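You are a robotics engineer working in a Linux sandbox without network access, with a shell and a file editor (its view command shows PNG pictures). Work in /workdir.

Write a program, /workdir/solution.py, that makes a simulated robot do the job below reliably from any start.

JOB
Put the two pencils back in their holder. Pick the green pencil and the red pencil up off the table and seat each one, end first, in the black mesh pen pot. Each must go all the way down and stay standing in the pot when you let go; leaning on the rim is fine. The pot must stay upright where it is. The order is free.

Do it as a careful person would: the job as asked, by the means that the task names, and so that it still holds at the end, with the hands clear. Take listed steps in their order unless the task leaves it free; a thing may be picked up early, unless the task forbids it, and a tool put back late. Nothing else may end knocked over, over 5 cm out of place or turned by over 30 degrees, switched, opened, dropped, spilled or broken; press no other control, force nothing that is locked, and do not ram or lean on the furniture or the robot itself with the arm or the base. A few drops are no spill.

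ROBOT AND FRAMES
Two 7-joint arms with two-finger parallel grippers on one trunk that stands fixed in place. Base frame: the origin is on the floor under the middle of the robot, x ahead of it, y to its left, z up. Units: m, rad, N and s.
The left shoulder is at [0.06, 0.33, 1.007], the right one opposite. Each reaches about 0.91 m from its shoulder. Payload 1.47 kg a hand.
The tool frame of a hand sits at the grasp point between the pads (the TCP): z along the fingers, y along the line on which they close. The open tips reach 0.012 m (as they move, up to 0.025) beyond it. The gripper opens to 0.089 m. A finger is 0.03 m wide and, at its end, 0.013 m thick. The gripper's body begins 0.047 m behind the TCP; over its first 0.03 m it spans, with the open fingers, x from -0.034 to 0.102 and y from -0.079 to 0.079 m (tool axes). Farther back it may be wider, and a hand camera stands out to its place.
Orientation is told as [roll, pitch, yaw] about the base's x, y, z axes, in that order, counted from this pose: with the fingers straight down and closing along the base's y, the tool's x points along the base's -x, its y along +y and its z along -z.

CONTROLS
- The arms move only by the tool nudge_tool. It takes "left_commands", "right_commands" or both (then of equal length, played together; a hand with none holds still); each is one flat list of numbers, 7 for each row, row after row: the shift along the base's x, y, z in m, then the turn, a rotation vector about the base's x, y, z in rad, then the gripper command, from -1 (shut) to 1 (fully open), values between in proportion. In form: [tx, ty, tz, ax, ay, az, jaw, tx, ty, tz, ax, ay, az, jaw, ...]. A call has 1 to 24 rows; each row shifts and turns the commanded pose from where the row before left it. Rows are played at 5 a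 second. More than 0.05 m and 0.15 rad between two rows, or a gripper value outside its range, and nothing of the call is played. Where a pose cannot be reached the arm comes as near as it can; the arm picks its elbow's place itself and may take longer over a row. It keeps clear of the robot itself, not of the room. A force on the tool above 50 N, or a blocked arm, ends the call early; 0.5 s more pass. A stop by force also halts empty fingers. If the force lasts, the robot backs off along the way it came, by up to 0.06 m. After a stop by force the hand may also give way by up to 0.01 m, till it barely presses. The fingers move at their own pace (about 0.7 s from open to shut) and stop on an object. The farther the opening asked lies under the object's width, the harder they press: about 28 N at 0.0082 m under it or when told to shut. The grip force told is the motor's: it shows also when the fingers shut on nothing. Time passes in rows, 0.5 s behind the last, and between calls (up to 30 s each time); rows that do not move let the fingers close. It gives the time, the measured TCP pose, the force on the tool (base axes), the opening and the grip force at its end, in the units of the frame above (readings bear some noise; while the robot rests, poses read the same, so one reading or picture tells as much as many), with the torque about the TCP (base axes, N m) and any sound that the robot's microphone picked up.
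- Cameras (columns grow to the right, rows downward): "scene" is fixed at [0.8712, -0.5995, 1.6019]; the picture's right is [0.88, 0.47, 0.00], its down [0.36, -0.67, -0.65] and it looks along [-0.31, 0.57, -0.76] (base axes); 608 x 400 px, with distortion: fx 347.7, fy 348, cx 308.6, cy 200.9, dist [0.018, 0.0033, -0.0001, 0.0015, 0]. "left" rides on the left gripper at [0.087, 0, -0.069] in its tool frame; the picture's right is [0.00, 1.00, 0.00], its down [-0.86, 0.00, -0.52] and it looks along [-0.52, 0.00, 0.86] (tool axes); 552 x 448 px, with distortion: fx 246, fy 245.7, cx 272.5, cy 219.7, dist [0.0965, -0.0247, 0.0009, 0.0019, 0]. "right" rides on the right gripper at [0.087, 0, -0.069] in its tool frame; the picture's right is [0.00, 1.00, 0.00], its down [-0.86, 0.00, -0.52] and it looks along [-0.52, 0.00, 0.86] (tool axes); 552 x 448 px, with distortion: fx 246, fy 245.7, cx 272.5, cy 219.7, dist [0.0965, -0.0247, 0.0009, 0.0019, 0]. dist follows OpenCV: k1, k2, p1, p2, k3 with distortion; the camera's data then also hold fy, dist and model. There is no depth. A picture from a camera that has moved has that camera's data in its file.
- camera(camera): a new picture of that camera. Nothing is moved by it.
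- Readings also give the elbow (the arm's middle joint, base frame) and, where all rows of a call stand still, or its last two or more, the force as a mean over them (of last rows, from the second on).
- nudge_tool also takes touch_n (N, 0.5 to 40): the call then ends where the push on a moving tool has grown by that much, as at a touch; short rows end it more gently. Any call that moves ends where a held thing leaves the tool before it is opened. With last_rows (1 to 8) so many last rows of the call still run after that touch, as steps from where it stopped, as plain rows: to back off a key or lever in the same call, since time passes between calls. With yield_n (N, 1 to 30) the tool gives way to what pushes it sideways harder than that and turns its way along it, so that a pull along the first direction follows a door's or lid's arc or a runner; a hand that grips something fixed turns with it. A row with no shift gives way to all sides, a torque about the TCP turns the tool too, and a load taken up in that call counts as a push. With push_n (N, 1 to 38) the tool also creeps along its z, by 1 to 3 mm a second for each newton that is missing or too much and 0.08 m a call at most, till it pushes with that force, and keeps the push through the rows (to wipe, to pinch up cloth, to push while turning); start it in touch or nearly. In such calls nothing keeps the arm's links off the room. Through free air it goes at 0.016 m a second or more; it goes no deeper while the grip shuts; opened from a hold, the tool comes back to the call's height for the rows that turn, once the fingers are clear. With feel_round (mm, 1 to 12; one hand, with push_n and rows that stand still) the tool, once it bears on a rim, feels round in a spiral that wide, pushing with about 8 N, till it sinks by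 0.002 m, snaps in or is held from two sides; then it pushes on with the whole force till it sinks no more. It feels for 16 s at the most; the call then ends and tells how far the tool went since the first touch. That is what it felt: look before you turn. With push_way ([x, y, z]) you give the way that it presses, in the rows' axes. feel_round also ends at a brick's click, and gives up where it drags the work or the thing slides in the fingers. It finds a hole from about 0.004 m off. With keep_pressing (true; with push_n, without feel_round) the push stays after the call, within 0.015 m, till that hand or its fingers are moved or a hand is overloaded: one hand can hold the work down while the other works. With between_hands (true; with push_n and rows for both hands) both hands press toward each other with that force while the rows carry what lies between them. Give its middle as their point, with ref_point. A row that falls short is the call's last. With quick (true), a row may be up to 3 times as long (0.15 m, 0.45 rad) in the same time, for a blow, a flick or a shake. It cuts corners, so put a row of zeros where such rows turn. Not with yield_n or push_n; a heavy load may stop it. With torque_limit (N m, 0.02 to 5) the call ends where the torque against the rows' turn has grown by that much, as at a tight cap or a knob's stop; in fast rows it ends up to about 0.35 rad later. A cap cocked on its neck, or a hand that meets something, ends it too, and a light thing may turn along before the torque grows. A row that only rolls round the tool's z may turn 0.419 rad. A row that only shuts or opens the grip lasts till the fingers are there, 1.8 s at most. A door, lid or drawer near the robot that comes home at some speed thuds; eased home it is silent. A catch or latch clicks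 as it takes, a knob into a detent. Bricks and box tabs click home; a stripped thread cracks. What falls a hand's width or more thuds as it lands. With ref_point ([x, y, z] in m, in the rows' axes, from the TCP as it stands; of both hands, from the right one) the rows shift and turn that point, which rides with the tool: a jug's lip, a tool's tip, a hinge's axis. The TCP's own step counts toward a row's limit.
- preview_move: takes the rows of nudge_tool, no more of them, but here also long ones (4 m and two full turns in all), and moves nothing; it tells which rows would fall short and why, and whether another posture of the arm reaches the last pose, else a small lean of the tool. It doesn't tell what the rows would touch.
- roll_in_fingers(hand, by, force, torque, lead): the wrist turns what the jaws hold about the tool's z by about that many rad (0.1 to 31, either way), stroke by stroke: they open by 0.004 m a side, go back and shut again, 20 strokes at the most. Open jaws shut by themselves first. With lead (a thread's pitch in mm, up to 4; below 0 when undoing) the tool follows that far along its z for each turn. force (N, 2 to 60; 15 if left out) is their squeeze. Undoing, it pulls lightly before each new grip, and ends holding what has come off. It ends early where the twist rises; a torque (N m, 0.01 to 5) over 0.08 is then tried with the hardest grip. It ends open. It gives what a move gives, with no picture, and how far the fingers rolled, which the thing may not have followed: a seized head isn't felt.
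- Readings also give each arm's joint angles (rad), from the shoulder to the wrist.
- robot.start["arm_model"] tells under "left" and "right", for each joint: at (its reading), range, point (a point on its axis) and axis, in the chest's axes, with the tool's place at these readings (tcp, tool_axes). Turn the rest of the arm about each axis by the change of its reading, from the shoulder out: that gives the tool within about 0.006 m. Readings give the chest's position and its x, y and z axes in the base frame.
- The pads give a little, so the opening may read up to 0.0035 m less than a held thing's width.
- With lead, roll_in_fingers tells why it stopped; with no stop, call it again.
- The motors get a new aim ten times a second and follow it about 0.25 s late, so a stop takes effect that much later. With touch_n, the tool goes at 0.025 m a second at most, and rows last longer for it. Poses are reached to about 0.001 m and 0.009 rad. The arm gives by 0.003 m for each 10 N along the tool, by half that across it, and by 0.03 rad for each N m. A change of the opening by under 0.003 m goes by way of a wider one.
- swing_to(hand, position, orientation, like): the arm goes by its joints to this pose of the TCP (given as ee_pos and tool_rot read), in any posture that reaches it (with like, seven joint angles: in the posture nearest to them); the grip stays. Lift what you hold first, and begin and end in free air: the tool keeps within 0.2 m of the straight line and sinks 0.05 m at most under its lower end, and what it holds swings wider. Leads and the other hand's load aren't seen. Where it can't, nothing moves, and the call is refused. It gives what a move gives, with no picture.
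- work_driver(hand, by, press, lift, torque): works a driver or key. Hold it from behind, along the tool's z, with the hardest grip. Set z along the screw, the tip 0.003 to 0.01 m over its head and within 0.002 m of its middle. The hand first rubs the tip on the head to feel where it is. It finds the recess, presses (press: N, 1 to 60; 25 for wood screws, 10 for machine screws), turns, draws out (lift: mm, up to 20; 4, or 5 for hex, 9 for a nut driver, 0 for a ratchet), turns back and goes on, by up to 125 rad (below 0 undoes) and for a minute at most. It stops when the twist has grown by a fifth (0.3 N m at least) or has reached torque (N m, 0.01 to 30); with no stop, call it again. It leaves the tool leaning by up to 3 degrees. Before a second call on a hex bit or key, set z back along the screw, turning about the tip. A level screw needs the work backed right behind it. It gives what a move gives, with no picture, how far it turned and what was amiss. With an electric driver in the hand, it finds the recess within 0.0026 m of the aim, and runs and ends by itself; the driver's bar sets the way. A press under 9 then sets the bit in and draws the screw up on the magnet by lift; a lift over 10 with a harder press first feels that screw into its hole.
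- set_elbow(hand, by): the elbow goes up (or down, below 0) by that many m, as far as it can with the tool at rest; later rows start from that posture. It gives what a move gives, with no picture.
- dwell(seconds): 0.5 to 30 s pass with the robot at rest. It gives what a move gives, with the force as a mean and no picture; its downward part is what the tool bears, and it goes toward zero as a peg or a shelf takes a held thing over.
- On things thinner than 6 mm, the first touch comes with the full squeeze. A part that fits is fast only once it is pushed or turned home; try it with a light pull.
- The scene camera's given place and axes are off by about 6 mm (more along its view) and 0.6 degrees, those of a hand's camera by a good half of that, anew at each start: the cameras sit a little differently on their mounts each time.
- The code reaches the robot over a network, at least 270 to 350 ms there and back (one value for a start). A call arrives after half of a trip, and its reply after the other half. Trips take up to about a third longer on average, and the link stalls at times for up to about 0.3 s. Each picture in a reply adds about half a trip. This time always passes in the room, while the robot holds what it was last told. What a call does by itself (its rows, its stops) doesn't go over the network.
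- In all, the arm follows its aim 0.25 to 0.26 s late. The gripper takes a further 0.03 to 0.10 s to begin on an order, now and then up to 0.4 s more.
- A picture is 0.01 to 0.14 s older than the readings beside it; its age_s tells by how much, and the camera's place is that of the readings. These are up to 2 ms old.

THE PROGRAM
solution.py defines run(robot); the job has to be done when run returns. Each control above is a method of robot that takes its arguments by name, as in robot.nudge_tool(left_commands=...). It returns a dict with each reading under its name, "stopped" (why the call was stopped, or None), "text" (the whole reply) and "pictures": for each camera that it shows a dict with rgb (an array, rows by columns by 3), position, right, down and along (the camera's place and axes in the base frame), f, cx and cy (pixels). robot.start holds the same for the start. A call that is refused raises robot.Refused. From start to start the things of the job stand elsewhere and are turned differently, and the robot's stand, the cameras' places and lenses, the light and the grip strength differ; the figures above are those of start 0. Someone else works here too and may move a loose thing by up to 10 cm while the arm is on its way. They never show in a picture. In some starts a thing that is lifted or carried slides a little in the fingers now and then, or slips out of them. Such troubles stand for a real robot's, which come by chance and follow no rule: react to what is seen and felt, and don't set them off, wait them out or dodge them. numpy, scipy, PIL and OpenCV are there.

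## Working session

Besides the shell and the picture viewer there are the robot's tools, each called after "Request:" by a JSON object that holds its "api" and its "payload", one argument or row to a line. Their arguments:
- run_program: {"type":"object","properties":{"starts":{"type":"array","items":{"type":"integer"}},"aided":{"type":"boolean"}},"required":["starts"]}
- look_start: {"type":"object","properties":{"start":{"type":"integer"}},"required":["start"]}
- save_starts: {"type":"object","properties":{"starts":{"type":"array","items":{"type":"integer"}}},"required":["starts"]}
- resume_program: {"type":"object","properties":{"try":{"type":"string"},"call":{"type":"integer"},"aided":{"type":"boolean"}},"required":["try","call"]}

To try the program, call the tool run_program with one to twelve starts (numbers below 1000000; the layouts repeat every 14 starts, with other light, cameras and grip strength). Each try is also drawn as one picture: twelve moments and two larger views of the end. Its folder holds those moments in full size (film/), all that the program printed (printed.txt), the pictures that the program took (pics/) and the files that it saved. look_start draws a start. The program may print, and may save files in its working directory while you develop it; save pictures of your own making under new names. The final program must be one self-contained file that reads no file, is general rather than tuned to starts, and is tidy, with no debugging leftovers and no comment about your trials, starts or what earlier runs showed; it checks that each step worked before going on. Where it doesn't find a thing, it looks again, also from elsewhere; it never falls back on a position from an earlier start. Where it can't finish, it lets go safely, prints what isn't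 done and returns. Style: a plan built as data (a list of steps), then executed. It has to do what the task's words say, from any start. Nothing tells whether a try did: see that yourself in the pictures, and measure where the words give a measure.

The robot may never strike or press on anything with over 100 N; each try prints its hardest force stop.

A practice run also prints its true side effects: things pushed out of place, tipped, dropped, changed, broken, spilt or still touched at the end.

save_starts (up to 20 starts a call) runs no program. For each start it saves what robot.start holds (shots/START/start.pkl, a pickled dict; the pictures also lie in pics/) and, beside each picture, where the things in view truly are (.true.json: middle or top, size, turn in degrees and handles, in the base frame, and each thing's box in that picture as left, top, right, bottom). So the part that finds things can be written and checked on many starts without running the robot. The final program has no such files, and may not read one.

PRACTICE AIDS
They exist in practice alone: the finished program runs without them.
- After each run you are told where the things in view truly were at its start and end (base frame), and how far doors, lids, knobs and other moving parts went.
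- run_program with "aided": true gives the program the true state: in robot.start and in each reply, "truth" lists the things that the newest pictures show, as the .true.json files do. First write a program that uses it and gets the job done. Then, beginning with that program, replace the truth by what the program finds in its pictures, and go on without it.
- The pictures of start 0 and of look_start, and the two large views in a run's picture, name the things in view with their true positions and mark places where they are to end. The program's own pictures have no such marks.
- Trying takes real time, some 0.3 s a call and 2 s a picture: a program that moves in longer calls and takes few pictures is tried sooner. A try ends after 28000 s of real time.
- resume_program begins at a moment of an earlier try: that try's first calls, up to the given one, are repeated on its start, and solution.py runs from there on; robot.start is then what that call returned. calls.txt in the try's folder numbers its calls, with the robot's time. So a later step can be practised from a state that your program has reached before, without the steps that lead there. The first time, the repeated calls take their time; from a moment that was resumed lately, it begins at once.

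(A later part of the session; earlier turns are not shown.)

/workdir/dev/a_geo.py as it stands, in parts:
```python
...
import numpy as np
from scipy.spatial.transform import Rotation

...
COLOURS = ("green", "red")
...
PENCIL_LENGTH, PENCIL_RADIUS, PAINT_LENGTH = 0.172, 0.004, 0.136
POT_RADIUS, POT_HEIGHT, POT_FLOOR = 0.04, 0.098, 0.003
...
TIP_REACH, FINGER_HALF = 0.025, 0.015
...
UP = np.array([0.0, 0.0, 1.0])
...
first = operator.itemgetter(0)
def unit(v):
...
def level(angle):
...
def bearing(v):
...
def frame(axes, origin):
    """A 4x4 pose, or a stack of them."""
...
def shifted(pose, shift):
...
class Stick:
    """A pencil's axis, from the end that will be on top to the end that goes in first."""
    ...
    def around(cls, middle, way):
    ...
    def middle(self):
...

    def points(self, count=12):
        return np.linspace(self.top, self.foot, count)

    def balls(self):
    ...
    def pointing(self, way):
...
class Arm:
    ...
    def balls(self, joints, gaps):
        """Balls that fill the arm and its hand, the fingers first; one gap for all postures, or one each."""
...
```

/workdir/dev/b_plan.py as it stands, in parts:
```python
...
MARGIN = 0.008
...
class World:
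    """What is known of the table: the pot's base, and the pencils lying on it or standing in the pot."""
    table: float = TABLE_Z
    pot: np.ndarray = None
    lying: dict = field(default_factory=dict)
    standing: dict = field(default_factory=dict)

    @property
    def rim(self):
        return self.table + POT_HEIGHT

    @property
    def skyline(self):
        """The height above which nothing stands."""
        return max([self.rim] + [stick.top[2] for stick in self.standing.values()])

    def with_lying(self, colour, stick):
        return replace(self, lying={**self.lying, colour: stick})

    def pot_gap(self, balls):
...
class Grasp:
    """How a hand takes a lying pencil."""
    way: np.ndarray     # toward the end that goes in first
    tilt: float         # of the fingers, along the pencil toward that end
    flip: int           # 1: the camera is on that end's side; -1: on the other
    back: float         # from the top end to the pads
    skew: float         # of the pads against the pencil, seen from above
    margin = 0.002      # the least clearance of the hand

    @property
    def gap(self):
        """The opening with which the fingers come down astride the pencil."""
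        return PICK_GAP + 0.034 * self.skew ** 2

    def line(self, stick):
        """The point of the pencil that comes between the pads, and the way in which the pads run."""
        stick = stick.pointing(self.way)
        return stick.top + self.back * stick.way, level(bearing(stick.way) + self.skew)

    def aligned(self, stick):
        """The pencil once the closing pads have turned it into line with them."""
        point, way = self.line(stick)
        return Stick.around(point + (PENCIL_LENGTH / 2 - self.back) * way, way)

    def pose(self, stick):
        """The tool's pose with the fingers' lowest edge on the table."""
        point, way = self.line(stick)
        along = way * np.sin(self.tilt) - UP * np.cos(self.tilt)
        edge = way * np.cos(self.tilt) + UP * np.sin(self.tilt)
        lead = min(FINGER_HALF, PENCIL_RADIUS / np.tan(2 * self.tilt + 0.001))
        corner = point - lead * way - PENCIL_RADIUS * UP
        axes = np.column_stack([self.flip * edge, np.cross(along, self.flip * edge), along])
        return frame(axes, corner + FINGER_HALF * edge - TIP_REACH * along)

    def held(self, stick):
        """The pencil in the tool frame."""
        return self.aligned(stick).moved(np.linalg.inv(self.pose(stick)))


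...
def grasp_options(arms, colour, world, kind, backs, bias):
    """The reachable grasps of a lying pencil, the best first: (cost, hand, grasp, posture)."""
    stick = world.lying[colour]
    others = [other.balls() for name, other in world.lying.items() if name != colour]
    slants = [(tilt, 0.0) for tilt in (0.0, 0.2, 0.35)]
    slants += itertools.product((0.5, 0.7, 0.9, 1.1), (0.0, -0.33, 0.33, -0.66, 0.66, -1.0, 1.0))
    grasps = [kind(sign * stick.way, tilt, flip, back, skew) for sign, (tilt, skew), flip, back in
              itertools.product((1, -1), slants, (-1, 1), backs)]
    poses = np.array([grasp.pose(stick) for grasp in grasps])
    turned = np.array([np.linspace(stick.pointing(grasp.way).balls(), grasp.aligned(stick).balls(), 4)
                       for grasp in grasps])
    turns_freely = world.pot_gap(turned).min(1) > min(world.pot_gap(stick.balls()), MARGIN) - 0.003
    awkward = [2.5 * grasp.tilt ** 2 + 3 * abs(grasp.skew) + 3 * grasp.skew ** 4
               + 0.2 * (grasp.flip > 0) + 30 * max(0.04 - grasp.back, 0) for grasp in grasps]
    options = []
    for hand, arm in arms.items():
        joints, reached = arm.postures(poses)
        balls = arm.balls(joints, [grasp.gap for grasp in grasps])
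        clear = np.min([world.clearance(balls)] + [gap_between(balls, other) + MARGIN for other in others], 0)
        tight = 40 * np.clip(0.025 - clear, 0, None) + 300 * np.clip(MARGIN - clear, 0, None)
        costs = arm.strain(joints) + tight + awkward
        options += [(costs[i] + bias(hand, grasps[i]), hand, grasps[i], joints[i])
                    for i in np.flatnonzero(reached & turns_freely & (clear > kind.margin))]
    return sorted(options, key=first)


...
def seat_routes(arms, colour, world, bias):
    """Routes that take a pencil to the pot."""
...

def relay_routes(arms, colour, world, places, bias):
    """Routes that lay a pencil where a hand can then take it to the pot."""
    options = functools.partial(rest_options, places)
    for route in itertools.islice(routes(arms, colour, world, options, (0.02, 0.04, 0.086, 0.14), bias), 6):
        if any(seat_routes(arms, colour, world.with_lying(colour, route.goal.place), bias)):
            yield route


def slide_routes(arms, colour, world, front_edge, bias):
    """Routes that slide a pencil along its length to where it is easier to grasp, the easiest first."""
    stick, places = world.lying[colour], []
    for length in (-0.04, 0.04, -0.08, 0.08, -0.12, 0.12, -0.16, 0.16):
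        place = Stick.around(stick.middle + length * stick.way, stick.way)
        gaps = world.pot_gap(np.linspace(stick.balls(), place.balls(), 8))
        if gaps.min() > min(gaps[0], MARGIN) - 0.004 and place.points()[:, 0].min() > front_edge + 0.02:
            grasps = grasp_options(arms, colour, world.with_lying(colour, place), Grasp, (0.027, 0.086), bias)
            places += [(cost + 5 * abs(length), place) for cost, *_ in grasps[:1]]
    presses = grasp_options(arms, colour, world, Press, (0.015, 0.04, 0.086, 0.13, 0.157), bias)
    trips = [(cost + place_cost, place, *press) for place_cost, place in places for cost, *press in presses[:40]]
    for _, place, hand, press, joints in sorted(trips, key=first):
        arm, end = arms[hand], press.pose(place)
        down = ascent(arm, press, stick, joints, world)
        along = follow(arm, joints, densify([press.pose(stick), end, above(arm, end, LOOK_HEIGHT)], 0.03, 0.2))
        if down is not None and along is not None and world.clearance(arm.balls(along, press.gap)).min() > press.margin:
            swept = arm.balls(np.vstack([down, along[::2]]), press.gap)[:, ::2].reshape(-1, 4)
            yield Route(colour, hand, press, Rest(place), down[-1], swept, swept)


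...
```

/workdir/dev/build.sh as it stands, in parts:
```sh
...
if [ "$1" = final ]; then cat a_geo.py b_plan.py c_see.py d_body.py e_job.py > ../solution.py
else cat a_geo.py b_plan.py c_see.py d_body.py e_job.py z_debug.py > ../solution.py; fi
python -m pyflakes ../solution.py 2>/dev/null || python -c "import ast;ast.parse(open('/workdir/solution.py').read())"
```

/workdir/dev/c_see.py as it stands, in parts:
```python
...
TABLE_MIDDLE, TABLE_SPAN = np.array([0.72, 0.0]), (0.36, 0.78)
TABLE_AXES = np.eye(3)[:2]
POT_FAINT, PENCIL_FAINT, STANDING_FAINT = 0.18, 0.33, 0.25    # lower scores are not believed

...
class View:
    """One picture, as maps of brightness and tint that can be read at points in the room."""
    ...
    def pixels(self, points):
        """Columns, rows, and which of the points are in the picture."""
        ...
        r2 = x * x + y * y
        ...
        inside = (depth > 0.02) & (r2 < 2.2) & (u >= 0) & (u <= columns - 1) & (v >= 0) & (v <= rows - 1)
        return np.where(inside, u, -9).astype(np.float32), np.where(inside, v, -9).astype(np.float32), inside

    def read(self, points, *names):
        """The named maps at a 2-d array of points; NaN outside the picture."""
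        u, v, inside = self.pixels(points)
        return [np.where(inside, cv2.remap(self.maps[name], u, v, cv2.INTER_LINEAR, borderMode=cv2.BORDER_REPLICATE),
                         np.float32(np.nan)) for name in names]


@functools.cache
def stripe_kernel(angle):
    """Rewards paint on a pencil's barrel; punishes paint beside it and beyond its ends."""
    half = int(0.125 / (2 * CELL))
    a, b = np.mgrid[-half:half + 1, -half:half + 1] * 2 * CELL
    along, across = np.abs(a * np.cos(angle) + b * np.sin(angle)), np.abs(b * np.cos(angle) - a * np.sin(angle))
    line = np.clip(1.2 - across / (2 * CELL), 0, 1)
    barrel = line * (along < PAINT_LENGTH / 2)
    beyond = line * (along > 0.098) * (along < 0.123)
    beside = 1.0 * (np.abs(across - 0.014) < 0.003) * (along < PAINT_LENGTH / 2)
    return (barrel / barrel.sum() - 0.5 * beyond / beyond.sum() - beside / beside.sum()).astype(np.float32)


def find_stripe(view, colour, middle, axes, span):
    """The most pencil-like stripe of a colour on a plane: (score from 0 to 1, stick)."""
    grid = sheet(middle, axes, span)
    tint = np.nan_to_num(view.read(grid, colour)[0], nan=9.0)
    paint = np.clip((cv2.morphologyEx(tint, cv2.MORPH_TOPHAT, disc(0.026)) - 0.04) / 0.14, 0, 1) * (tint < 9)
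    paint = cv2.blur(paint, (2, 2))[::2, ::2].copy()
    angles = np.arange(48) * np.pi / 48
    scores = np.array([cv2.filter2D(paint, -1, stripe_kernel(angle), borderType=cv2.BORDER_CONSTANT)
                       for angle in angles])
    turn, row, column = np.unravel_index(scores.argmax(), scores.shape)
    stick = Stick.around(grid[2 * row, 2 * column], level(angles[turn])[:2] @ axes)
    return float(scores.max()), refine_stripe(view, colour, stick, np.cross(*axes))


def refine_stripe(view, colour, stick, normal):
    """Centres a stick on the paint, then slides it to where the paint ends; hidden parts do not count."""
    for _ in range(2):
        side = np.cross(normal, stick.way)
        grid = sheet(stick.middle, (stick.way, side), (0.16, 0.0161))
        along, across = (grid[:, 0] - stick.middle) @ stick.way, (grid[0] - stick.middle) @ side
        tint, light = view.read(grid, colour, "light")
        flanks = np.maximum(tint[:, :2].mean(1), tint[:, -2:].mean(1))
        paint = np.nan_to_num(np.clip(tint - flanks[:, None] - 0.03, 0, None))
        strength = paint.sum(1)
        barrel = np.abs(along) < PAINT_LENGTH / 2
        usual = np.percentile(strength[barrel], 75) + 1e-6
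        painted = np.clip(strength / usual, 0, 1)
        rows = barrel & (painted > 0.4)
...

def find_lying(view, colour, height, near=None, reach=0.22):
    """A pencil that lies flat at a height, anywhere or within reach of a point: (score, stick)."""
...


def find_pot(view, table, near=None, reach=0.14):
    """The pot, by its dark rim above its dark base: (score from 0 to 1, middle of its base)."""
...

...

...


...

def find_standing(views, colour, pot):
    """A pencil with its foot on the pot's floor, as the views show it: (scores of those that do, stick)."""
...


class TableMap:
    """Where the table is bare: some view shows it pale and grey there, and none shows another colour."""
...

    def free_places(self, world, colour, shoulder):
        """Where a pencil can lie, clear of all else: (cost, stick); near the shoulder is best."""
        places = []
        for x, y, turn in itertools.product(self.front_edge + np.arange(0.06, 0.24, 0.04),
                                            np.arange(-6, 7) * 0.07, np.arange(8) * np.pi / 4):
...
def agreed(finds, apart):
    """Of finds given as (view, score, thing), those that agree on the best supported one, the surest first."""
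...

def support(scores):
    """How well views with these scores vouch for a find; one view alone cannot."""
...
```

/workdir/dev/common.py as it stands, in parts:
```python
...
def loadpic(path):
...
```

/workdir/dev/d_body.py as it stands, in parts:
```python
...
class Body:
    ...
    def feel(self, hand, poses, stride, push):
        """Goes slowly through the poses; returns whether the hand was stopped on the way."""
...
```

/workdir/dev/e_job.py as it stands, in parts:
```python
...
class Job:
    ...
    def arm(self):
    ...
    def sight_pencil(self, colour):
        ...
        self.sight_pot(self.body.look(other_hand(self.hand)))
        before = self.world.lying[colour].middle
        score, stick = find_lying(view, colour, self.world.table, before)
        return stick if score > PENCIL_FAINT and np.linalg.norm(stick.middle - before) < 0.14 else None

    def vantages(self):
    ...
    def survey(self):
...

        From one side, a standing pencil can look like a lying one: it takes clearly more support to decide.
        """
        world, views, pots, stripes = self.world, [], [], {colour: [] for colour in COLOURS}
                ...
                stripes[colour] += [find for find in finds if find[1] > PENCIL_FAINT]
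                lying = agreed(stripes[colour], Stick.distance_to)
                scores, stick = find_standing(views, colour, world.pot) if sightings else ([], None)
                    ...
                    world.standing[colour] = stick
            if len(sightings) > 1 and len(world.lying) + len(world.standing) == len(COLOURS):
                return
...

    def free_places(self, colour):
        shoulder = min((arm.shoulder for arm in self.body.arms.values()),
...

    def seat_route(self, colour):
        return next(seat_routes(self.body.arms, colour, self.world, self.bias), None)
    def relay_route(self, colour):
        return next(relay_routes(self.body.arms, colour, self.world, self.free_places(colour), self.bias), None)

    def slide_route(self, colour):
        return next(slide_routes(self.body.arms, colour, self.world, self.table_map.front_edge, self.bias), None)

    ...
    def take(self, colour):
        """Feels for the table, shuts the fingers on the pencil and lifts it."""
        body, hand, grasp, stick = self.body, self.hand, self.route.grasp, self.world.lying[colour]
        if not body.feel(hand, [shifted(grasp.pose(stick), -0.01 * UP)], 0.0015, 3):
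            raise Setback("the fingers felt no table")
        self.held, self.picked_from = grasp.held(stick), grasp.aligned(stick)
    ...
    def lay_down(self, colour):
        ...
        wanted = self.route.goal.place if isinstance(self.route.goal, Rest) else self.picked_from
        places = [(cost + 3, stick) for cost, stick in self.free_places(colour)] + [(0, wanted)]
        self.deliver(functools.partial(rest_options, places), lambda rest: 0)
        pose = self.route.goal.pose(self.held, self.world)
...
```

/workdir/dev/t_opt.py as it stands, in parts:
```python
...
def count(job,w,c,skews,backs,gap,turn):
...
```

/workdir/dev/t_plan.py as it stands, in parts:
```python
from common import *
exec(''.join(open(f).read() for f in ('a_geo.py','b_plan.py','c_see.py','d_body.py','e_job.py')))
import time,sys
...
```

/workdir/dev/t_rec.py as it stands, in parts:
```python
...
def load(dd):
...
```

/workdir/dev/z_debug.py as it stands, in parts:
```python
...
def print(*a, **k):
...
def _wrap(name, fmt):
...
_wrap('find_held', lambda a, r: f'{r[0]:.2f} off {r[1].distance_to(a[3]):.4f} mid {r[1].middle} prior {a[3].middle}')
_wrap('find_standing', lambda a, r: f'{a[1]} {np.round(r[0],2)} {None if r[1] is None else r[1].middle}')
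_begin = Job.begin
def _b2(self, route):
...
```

View /workdir/m0.png

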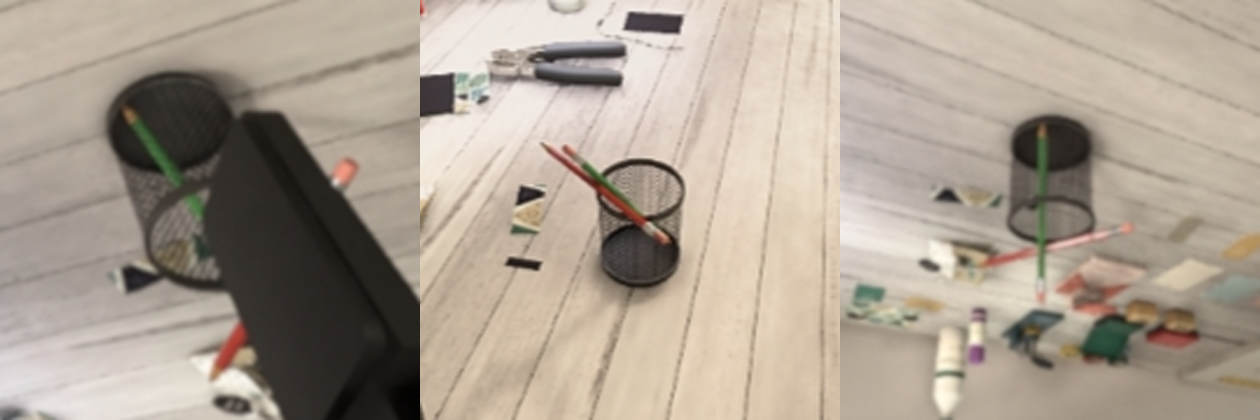

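```bash
cd /workdir/dev; mkdir -p old/v012; cp a_geo.py b_plan.py c_see.py d_body.py e_job.py old/v012; python - <<'E'
def rep(a,b):
    global s
    assert s.count(a)==1,a
    s=s.replace(a,b)
s=open('a_geo.py').read()
rep('''from scipy.spatial''','''from scipy.ndimage import map_coordinates
from scipy.spatial''')
rep('''    def points(self, count=12):''','''    @property
    def left(self):
        return unit(np.cross(UP, self.way))

    def points(self, count=12):''')
open('a_geo.py','w').write(s)

s=open('c_see.py').read()
rep('''        return np.where(inside, u, -9).astype(np.float32), np.where(inside, v, -9).astype(np.float32), inside
''','''        return np.where(inside, u, 0), np.where(inside, v, 0), inside
''')
rep('''        """The named maps at a 2-d array of points; NaN outside the picture."""
        u, v, inside = self.pixels(points)
        return [np.where(inside, cv2.remap(self.maps[name], u, v, cv2.INTER_LINEAR, borderMode=cv2.BORDER_REPLICATE),
                         np.float32(np.nan)) for name in names]
''','''        """The named maps at an array of points; NaN outside the picture."""
        u, v, inside = self.pixels(points)
        return [np.where(inside, map_coordinates(self.maps[name], (v, u), order=1), np.float32(np.nan))
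                for name in names]
''')
a=s.index('def find_lying('); b=s.index('def find_pot(')
s=s[:a]+'''def find_lying(view, colour, table):
    """A pencil that lies anywhere on the table: (score, stick)."""
    return find_stripe(view, colour, np.append(TABLE_MIDDLE, table + PENCIL_RADIUS), TABLE_AXES, TABLE_SPAN)


def find_again(view, colour, before):
    """A pencil near where it was seen before, or None."""
    score, stick = find_stripe(view, colour, before.middle, np.array([before.way, before.left]), (0.22, 0.22))
    return stick if score > PENCIL_FAINT and np.linalg.norm(stick.middle - before.middle) < 0.14 else None


'''+s[b:]
a=s.index('def find_standing('); b=s.index('class TableMap')
s=s[:a]+'''@functools.cache
def rests_at_pot():
    """The ways for a pencil to stand in the pot, and to be propped on it (leaning from outside, or across the rim).

    Each is an array of feet, from the middle of the pot's base, and an array of directions from there.
    """
    def spots(inner, outer, step, height):
        x, y = np.mgrid[-outer:outer:step, -outer:outer:step].reshape(2, -1)
        return np.column_stack([x, y, np.full(len(x), height)])[(np.hypot(x, y) >= inner) & (np.hypot(x, y) < outer)]

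    def pairs(feet, props):
        return np.repeat(feet, len(props), 0), np.tile(props, (len(feet), 1))

    room, on_rim = POT_RADIUS - PENCIL_RADIUS, POT_HEIGHT + PENCIL_RADIUS
    feet, props = pairs(spots(0, room, 0.0042, POT_FLOOR), spots(0, room, 0.0042, POT_HEIGHT))
    standing = feet, unit(props - feet)
    rim = np.array([POT_RADIUS * level(angle) + on_rim * UP for angle in np.arange(48) * np.pi / 24])
    feet, props = pairs(np.vstack([spots(0.06, 0.18, 0.007, PENCIL_RADIUS), spots(0.045, 0.13, 0.007, on_rim)]), rim)
    ways, near_side = unit(props - feet), ((feet - props) * props)[:, :2].sum(1) > 0
    balanced = np.linalg.norm((feet + ways * PENCIL_LENGTH / 2)[:, :2], axis=1) < POT_RADIUS + 0.005
    holds = np.where(feet[:, 2] < POT_HEIGHT, near_side, balanced & ~near_side)
    holds &= np.linalg.norm(props - feet, axis=1) < PENCIL_LENGTH
    return standing, (feet[holds], ways[holds])


def find_at_pot(views, colour, pot):
    """The finds (view, score, stick) for a pencil standing in the pot, and those for one propped on it."""
    painted, readings = [], []
    for view in views:
        score, seen = find_pot(view, pot[2], pot, 0.04)
        if score > POT_FAINT:
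            size = int(0.024 * view.picture["f"] / np.linalg.norm(pot - view.eye)) | 1
            ridge = cv2.morphologyEx(view.maps[colour], cv2.MORPH_TOPHAT,
                                     cv2.getStructuringElement(cv2.MORPH_ELLIPSE, (size, size)))
            view.maps["paint"] = cv2.GaussianBlur(np.clip((ridge - 0.04) / 0.14, 0, 1), (0, 0), size / 12)
            painted.append((view, seen))
    if len(painted) < 2:
        return [], []
    weights = np.linspace(0.5, 1.5, 14) / 14
    for feet, ways in rests_at_pot():
        points = feet + np.linspace(0.025, 0.15, 14)[:, None, None] * ways
        scores = np.array([weights @ np.nan_to_num(view.read(seen + points, "paint")[0]) for view, seen in painted])
        best = (np.sort(scores, 0)[-2] + 0.5 * scores.sum(0)).argmax()
        stick = Stick(pot + feet[best] + PENCIL_LENGTH * ways[best], pot + feet[best])
        readings.append([(view, score, stick) for (view, _), score in zip(painted, scores[:, best])
                         if score > AT_POT_FAINT])
    return readings


'''+s[b:]
rep('STANDING_FAINT =','AT_POT_FAINT =')
a=s.index('def support(')
s=s[:a]+'''def support(finds):
    """How well finds (view, score, stick) vouch for a pencil; views that all look the same way cannot."""
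    sights = [unit(stick.middle - view.eye) for view, _, stick in finds]
    if all(a @ b > np.cos(0.4) for a, b in itertools.combinations(sights, 2)):
        return 0.0
    return sum(score for _, score, _ in finds)
'''
open('c_see.py','w').write(s)

s=open('b_plan.py').read()
rep('''    """What is known of the table: the pot's base, and the pencils lying on it or standing in the pot."""''',
    '''    """What is known of the table: the pot's base, the pencils standing in it, and those still lying about."""''')
rep('''    def with_lying(self''','''    def is_propped(self, stick):
        """Whether a lying pencil rests on the pot's rim."""
        return stick.middle[2] > self.table + 0.02

    def with_lying(self''')
rep('''    margin = 0.002      # the least''','''    depth: float        # to which the fingers reach past the pencil
    margin = 0.002      # the least''')
a=s.index('    def line(self, stick):'); b=s.index('    def held(self, stick):')
s=s[:a]+'''    def line(self, stick):
        """The pencil's point that comes between the pads, the way in which they run, and the way up from it."""
        stick = stick.pointing(self.way)
        way = stick.way * np.cos(self.skew) + stick.left * np.sin(self.skew)
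        return stick.top + self.back * stick.way, way, np.cross(stick.way, stick.left)

    def aligned(self, stick):
        """The pencil once the closing pads have turned it into line with them."""
        point, way, _ = self.line(stick)
        return Stick.around(point + (PENCIL_LENGTH / 2 - self.back) * way, way)

    def pose(self, stick):
        """The tool's pose with the fingers' lowest edge level with the pencil's underside, or at its depth."""
        point, way, over = self.line(stick)
        along = way * np.sin(self.tilt) - over * np.cos(self.tilt)
        edge = way * np.cos(self.tilt) + over * np.sin(self.tilt)
        lead = min(FINGER_HALF, PENCIL_RADIUS / np.tan(2 * self.tilt + 0.001))
        corner = point - lead * way - (PENCIL_RADIUS + self.depth) * over
        axes = np.column_stack([self.flip * edge, np.cross(along, self.flip * edge), along])
        return frame(axes, corner + FINGER_HALF * edge - TIP_REACH * along)

'''+s[b:]
rep('''    grasps = [kind(sign * stick.way, tilt, flip, back, skew) for sign, (tilt, skew), flip, back in
''','''    depth = 0.007 if world.is_propped(stick) else 0.0
    grasps = [kind(sign * stick.way, tilt, flip, back, skew, depth) for sign, (tilt, skew), flip, back in
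''')
rep('''def slide_routes(arms, colour, world, front_edge, bias):
    """Routes that slide a pencil along its length to where it is easier to grasp, the easiest first."""
    stick, places = world.lying[colour], []
    for length in (-0.04, 0.04, -0.08, 0.08, -0.12, 0.12, -0.16, 0.16):
        place = Stick.around(stick.middle + length * stick.way, stick.way)
        gaps = world.pot_gap(np.linspace(stick.balls(), place.balls(), 8))
        if gaps.min() > min(gaps[0], MARGIN) - 0.004 and place.points()[:, 0].min() > front_edge + 0.02:
            grasps = grasp_options(arms, colour, world.with_lying(colour, place), Grasp, (0.027, 0.086), bias)
            places += [(cost + 5 * abs(length), place) for cost, *_ in grasps[:1]]
    presses = grasp_options(arms, colour, world, Press, (0.015, 0.04, 0.086, 0.13, 0.157), bias)
''','''def slide_routes(arms, colour, world, table_map, bias):
    """Routes that slide a pencil along its length to where a hand can then take it, the best first."""
    stick, places = world.lying[colour], []
    presses = grasp_options(arms, colour, world, Press, (0.015, 0.04, 0.086, 0.13, 0.157), bias)
    if world.is_propped(stick) or not presses:
        return
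    for length in (-0.04, 0.04, -0.08, 0.08, -0.12, 0.12, -0.16, 0.16):
        place = Stick.around(stick.middle + length * stick.way, stick.way)
        gaps = world.pot_gap(np.linspace(stick.balls(), place.balls(), 8))
        after = world.with_lying(colour, place)
        if (gaps.min() > min(gaps[0], MARGIN) - 0.004 and place.points()[:, 0].min() > table_map.front_edge + 0.02
                and (any(seat_routes(arms, colour, after, bias))
                     or any(relay_routes(arms, colour, after, table_map, bias)))):
            grasps = grasp_options(arms, colour, after, Grasp, (0.027, 0.086), bias)
            places += [(cost + 5 * abs(length), place) for cost, *_ in grasps[:1]]
''')
rep('''def relay_routes(arms, colour, world, places, bias):
    """Routes that lay a pencil where a hand can then take it to the pot."""
    options = functools.partial(rest_options, places)
''','''def relay_routes(arms, colour, world, table_map, bias):
    """Routes that lay a pencil where a hand can then take it to the pot."""
    options = functools.partial(rest_options, table_map.free_places(arms, colour, world))
''')
open('b_plan.py','w').write(s)

s=open('c_see.py').read()
rep('''    def free_places(self, world, colour, shoulder):
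        """Where a pencil can lie, clear of all else: (cost, stick); near the shoulder is best."""
        places = []
''','''    def free_places(self, arms, colour, world):
        """Where a pencil can lie, clear of all else: (cost, stick); near the arm that is nearer the pot is best."""
        shoulder = min((arm.shoulder for arm in arms.values()), key=lambda point: np.linalg.norm(point - world.pot))
        places = []
''')
open('c_see.py','w').write(s)

s=open('e_job.py').read()
rep('''        before = self.world.lying[colour].middle
        score, stick = find_lying(view, colour, self.world.table, before)
        return stick if score > PENCIL_FAINT and np.linalg.norm(stick.middle - before) < 0.14 else None
''','''        return find_again(view, colour, self.world.lying[colour])
''')
rep('''        From one side, a standing pencil can look like a lying one: it takes clearly more support to decide.
''','''        From one side, a lying, a standing and a propped pencil can look alike: one reading has to lead clearly.
''')
a=s.index('                lying = agreed(stripes'); b=s.index('            if len(sightings) > 1 and')
s=s[:a]+'''                standing, propped = find_at_pot(views, colour, world.pot) if sightings else ([], [])
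                lying = agreed(stripes[colour], Stick.distance_to)
                _, second, best = sorted((lying, standing, propped), key=support)
                if support(best) > support(second) + 0.5:
                    (world.standing if best is standing else world.lying)[colour] = best[0][2]
'''+s[b:]
a=s.index('    def free_places(self, colour):'); b=s.index('    def seat_route(')
s=s[:a]+s[b:]
rep('self.world, self.free_places(colour), self.bias)','self.world, self.table_map, self.bias)')
rep('self.table_map.front_edge, self.bias)','self.table_map, self.bias)')
rep('''        """Feels for the table, shuts the fingers on the pencil and lifts it."""''','''        """Feels for the table, unless the pencil is propped up; shuts the fingers on the pencil and lifts it."""''')
rep('''        if not body.feel(hand, [shifted(grasp.pose(stick), -0.01 * UP)], 0.0015, 3):
''','''        if self.world.is_propped(stick):
            body.feel(hand, [grasp.pose(stick)], 0.0015, 2)
        elif not body.feel(hand, [shifted(grasp.pose(stick), -0.01 * UP)], 0.0015, 3):
''')
rep('''        places = [(cost + 3, stick) for cost, stick in self.free_places(colour)] + [(0, wanted)]
''','''        places = [] if self.world.is_propped(wanted) else [(-3, wanted)]
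        places += self.table_map.free_places(self.body.arms, colour, self.world)
''')
open('e_job.py','w').write(s)

s=open('z_debug.py').read()
a=s.index("_wrap('find_standing'"); b=s.index('_begin =')
s=s[:a]+'''_wrap('find_at_pot', lambda a, r: a[1] + ''.join(f' | {n} {np.round([f[1] for f in x],2)} {x[0][2].middle if x else ""}' for n, x in zip(('standing', 'propped'), r)))
_wrap('find_again', lambda a, r: f'{a[0].camera} {a[1]} ' + (f'{r.middle} {np.degrees(bearing(r.way)):.0f}' if r else 'None'))
'''+s[b:]
open('z_debug.py','w').write(s)
E
./build.sh; cat > t_survey.py <<'E'
from t_plan import *
import glob,re
# replays every three-view survey batch of earlier runs and compares the decision with the truth
def batches(d):
    log=pickle.load(open(d+'/log.pkl','rb')); fs=sorted(f for f in glob.glob(d+'/pics/*.png') if '/000_' not in f)
    pics=[loadpic(f) for f in fs]; out=[]; j=0; P=[]
    for e in log:
        for k in range(j,len(fs)):
            if e['camera'] in fs[k] and np.abs(pics[k]['position']-e['position']).max()<2e-4: P.append(pics[k]); j=k+1; break
        else: P.append(None)
    for i in range(len(log)-2):
        if [e['camera'] for e in log[i:i+3]]==['left','right','scene'] and all(p is not None for p in P[i:i+3]): out.append((log[i+2],[View(e['camera'],p) for e,p in zip(log[i:i+3],P[i:i+3])]))
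    return out
import collections; C=collections.Counter()
for d in sorted(sum((glob.glob('/workdir/runs/'+g) for g in sys.argv[1:]),[])):
    for e,views in batches(d):
        T=[o for o in e['truth'] if o['name']=='pencil']; pot=[o for o in e['truth'] if o['name']=='pen pot']
        if len(T)<2 or not pot: continue
        pot=np.array(pot[0]['centre'][:2]+[.76])
        for c,o in zip(COLOURS,T):
            z=o['centre'][2]; true='lying' if z<.77 else 'standing' if .83<z<.85 else 'propped'
            ly=agreed([f for f in ((v,*find_lying(v,c,.76)) for v in views) if f[1]>PENCIL_FAINT],Stick.distance_to)
            st,pr=find_at_pot(views,c,pot); S=dict(lying=support(ly),standing=support(st),propped=support(pr)); k=sorted(S,key=S.get)
            got=k[2] if S[k[2]]>S[k[1]]+.5 else 'undecided'; C[true,got]+=1
            if got!=true: print(d[-11:],e['n'],c,true,{a:round(float(b),2) for a,b in S.items()},flush=True)
print(C)
E
(python t_survey.py '008_*' '012*' > /tmp/s1 & python t_survey.py '009_*' '010_*' > /tmp/s2; wait); cat /tmp/s1 /tmp/s2
```

```text
Still running in the background as job /tmp/bash_jobs.1000/9ddd3eed1f3f (pid 5074).
```

```bash
cat /tmp/bash_jobs.1000/9ddd3eed1f3f/stdout | tail -40; cat /tmp/bash_jobs.1000/9ddd3eed1f3f/stderr | tail; cd /workdir/dev; wc -l *.py; cat t_survey.py
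```

```text
008_start22 35 red lying {'lying': 0.0, 'standing': 0.0, 'propped': 0.0}
008_start22 44 red lying {'lying': 0.0, 'standing': 0.0, 'propped': 0.0}
008_start22 59 red lying {'lying': 0.0, 'standing': 0.0, 'propped': 0.0}
008_start24 70 green lying {'lying': 0.0, 'standing': 0.0, 'propped': 0.0}
008_start25 160 green standing {'lying': 0.0, 'standing': 1.77, 'propped': 1.43}
008_start25 163 green standing {'lying': 0.0, 'standing': 1.79, 'propped': 1.43}
008_start27 26 green lying {'lying': 0.0, 'standing': 0.0, 'propped': 0.0}
008_start27 65 green lying {'lying': 0.0, 'standing': 0.0, 'propped': 0.0}
008_start28 96 green standing {'lying': 0.0, 'standing': 0.0, 'propped': 0.62}
008_start28 96 red standing {'lying': 0.0, 'standing': 1.8, 'propped': 1.81}
012_start52 5 red propped {'lying': 0.0, 'standing': 0.0, 'propped': 0.0}
Counter({('standing', 'standing'): 49, ('lying', 'lying'): 30, ('lying', 'undecided'): 6, ('propped', 'propped'): 4, ('standing', 'undecided'): 3, ('standing', 'propped'): 1, ('propped', 'undecided'): 1})
009_start31 122 red standing {'lying': 0.0, 'standing': 0.0, 'propped': 0.0}
009_start36 25 red lying {'lying': 0.0, 'standing': 0.0, 'propped': 0.0}
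009_start36 61 red lying {'lying': 0.0, 'standing': 0.0, 'propped': 0.0}
009_start36 100 red lying {'lying': 0.0, 'standing': 0.0, 'propped': 0.0}
009_start36 126 red lying {'lying': 0.0, 'standing': 0.0, 'propped': 0.0}
009_start36 164 red lying {'lying': 0.0, 'standing': 0.0, 'propped': 0.0}
009_start36 228 green standing {'lying': 0.0, 'standing': 1.05, 'propped': 0.8}
009_start38 108 red standing {'lying': 0.0, 'standing': 1.75, 'propped': 1.43}
009_start40 81 red lying {'lying': 0.0, 'standing': 0.0, 'propped': 0.0}
009_start40 120 green standing {'lying': 0.0, 'standing': 1.55, 'propped': 1.14}
010_start42 77 green standing {'lying': 0.0, 'standing': 1.2, 'propped': 1.03}
010_start43 68 green standing {'lying': 0.0, 'standing': 0.0, 'propped': 0.0}
010_start50 21 red lying {'lying': 0.0, 'standing': 0.0, 'propped': 0.0}
010_start50 49 red lying {'lying': 0.0, 'standing': 0.0, 'propped': 0.0}
010_start50 87 red lying {'lying': 0.0, 'standing': 0.0, 'propped': 0.0}
010_start50 115 red lying {'lying': 0.0, 'standing': 0.0, 'propped': 0.53}
010_start53 46 green lying {'lying': 0.0, 'standing': 0.0, 'propped': 0.0}
Counter({('standing', 'standing'): 76, ('lying', 'lying'): 75, ('lying', 'undecided'): 10, ('standing', 'undecided'): 6, ('lying', 'propped'): 1})
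   219 a_geo.py
   389 b_plan.py
    16 brief.py
   266 c_see.py
    30 common.py
    99 d_body.py
   430 e_job.py
    59 e_job0.py
    16 inhand.py
    15 mont.py
    15 t_clutter.py
    43 t_cov.py
    10 t_dbg.py
     6 t_edge.py
    10 t_kin.py
    28 t_look.py
    13 t_map.py
    24 t_mc.py
    25 t_opt.py
    10 t_park.py
    27 t_plan.py
    24 t_pot.py
    24 t_pot2.py
    12 t_pot3.py
    28 t_rec.py
    20 t_see.py
    26 t_survey.py
    18 t_why.py
    18 x_press.py
    56 z_debug.py
  1976 total
from t_plan import *
import glob,re
# replays every three-view survey batch of earlier runs and compares the decision with the truth
def batches(d):
    log=pickle.load(open(d+'/log.pkl','rb')); fs=sorted(f for f in glob.glob(d+'/pics/*.png') if '/000_' not in f)
    pics=[loadpic(f) for f in fs]; out=[]; j=0; P=[]
    for e in log:
        for k in range(j,len(fs)):
            if e['camera'] in fs[k] and np.abs(pics[k]['position']-e['position']).max()<2e-4: P.append(pics[k]); j=k+1; break
        else: P.append(None)
    for i in range(len(log)-2):
        if [e['camera'] for e in log[i:i+3]]==['left','right','scene'] and all(p is not None for p in P[i:i+3]): out.append((log[i+2],[View(e['camera'],p) for e,p in zip(log[i:i+3],P[i:i+3])]))
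    return out
import collections; C=collections.Counter()
for d in sorted(sum((glob.glob('/workdir/runs/'+g) for g in sys.argv[1:]),[])):
    for e,views in batches(d):
        T=[o for o in e['truth'] if o['name']=='pencil']; pot=[o for o in e['truth'] if o['name']=='pen pot']
        if len(T)<2 or not pot: continue
        pot=np.array(pot[0]['centre'][:2]+[.76])
        for c,o in zip(COLOURS,T):
            z=o['centre'][2]; true='lying' if z<.77 else 'standing' if .83<z<.85 else 'propped'
            ly=agreed([f for f in ((v,*find_lying(v,c,.76)) for v in views) if f[1]>PENCIL_FAINT],Stick.distance_to)
            st,pr=find_at_pot(views,c,pot); S=dict(lying=support(ly),standing=support(st),propped=support(pr)); k=sorted(S,key=S.get)
            got=k[2] if S[k[2]]>S[k[1]]+.5 else 'undecided'; C[true,got]+=1
            if got!=true: print(d[-11:],e['n'],c,true,{a:round(float(b),2) for a,b in S.items()},flush=True)
print(C)
```

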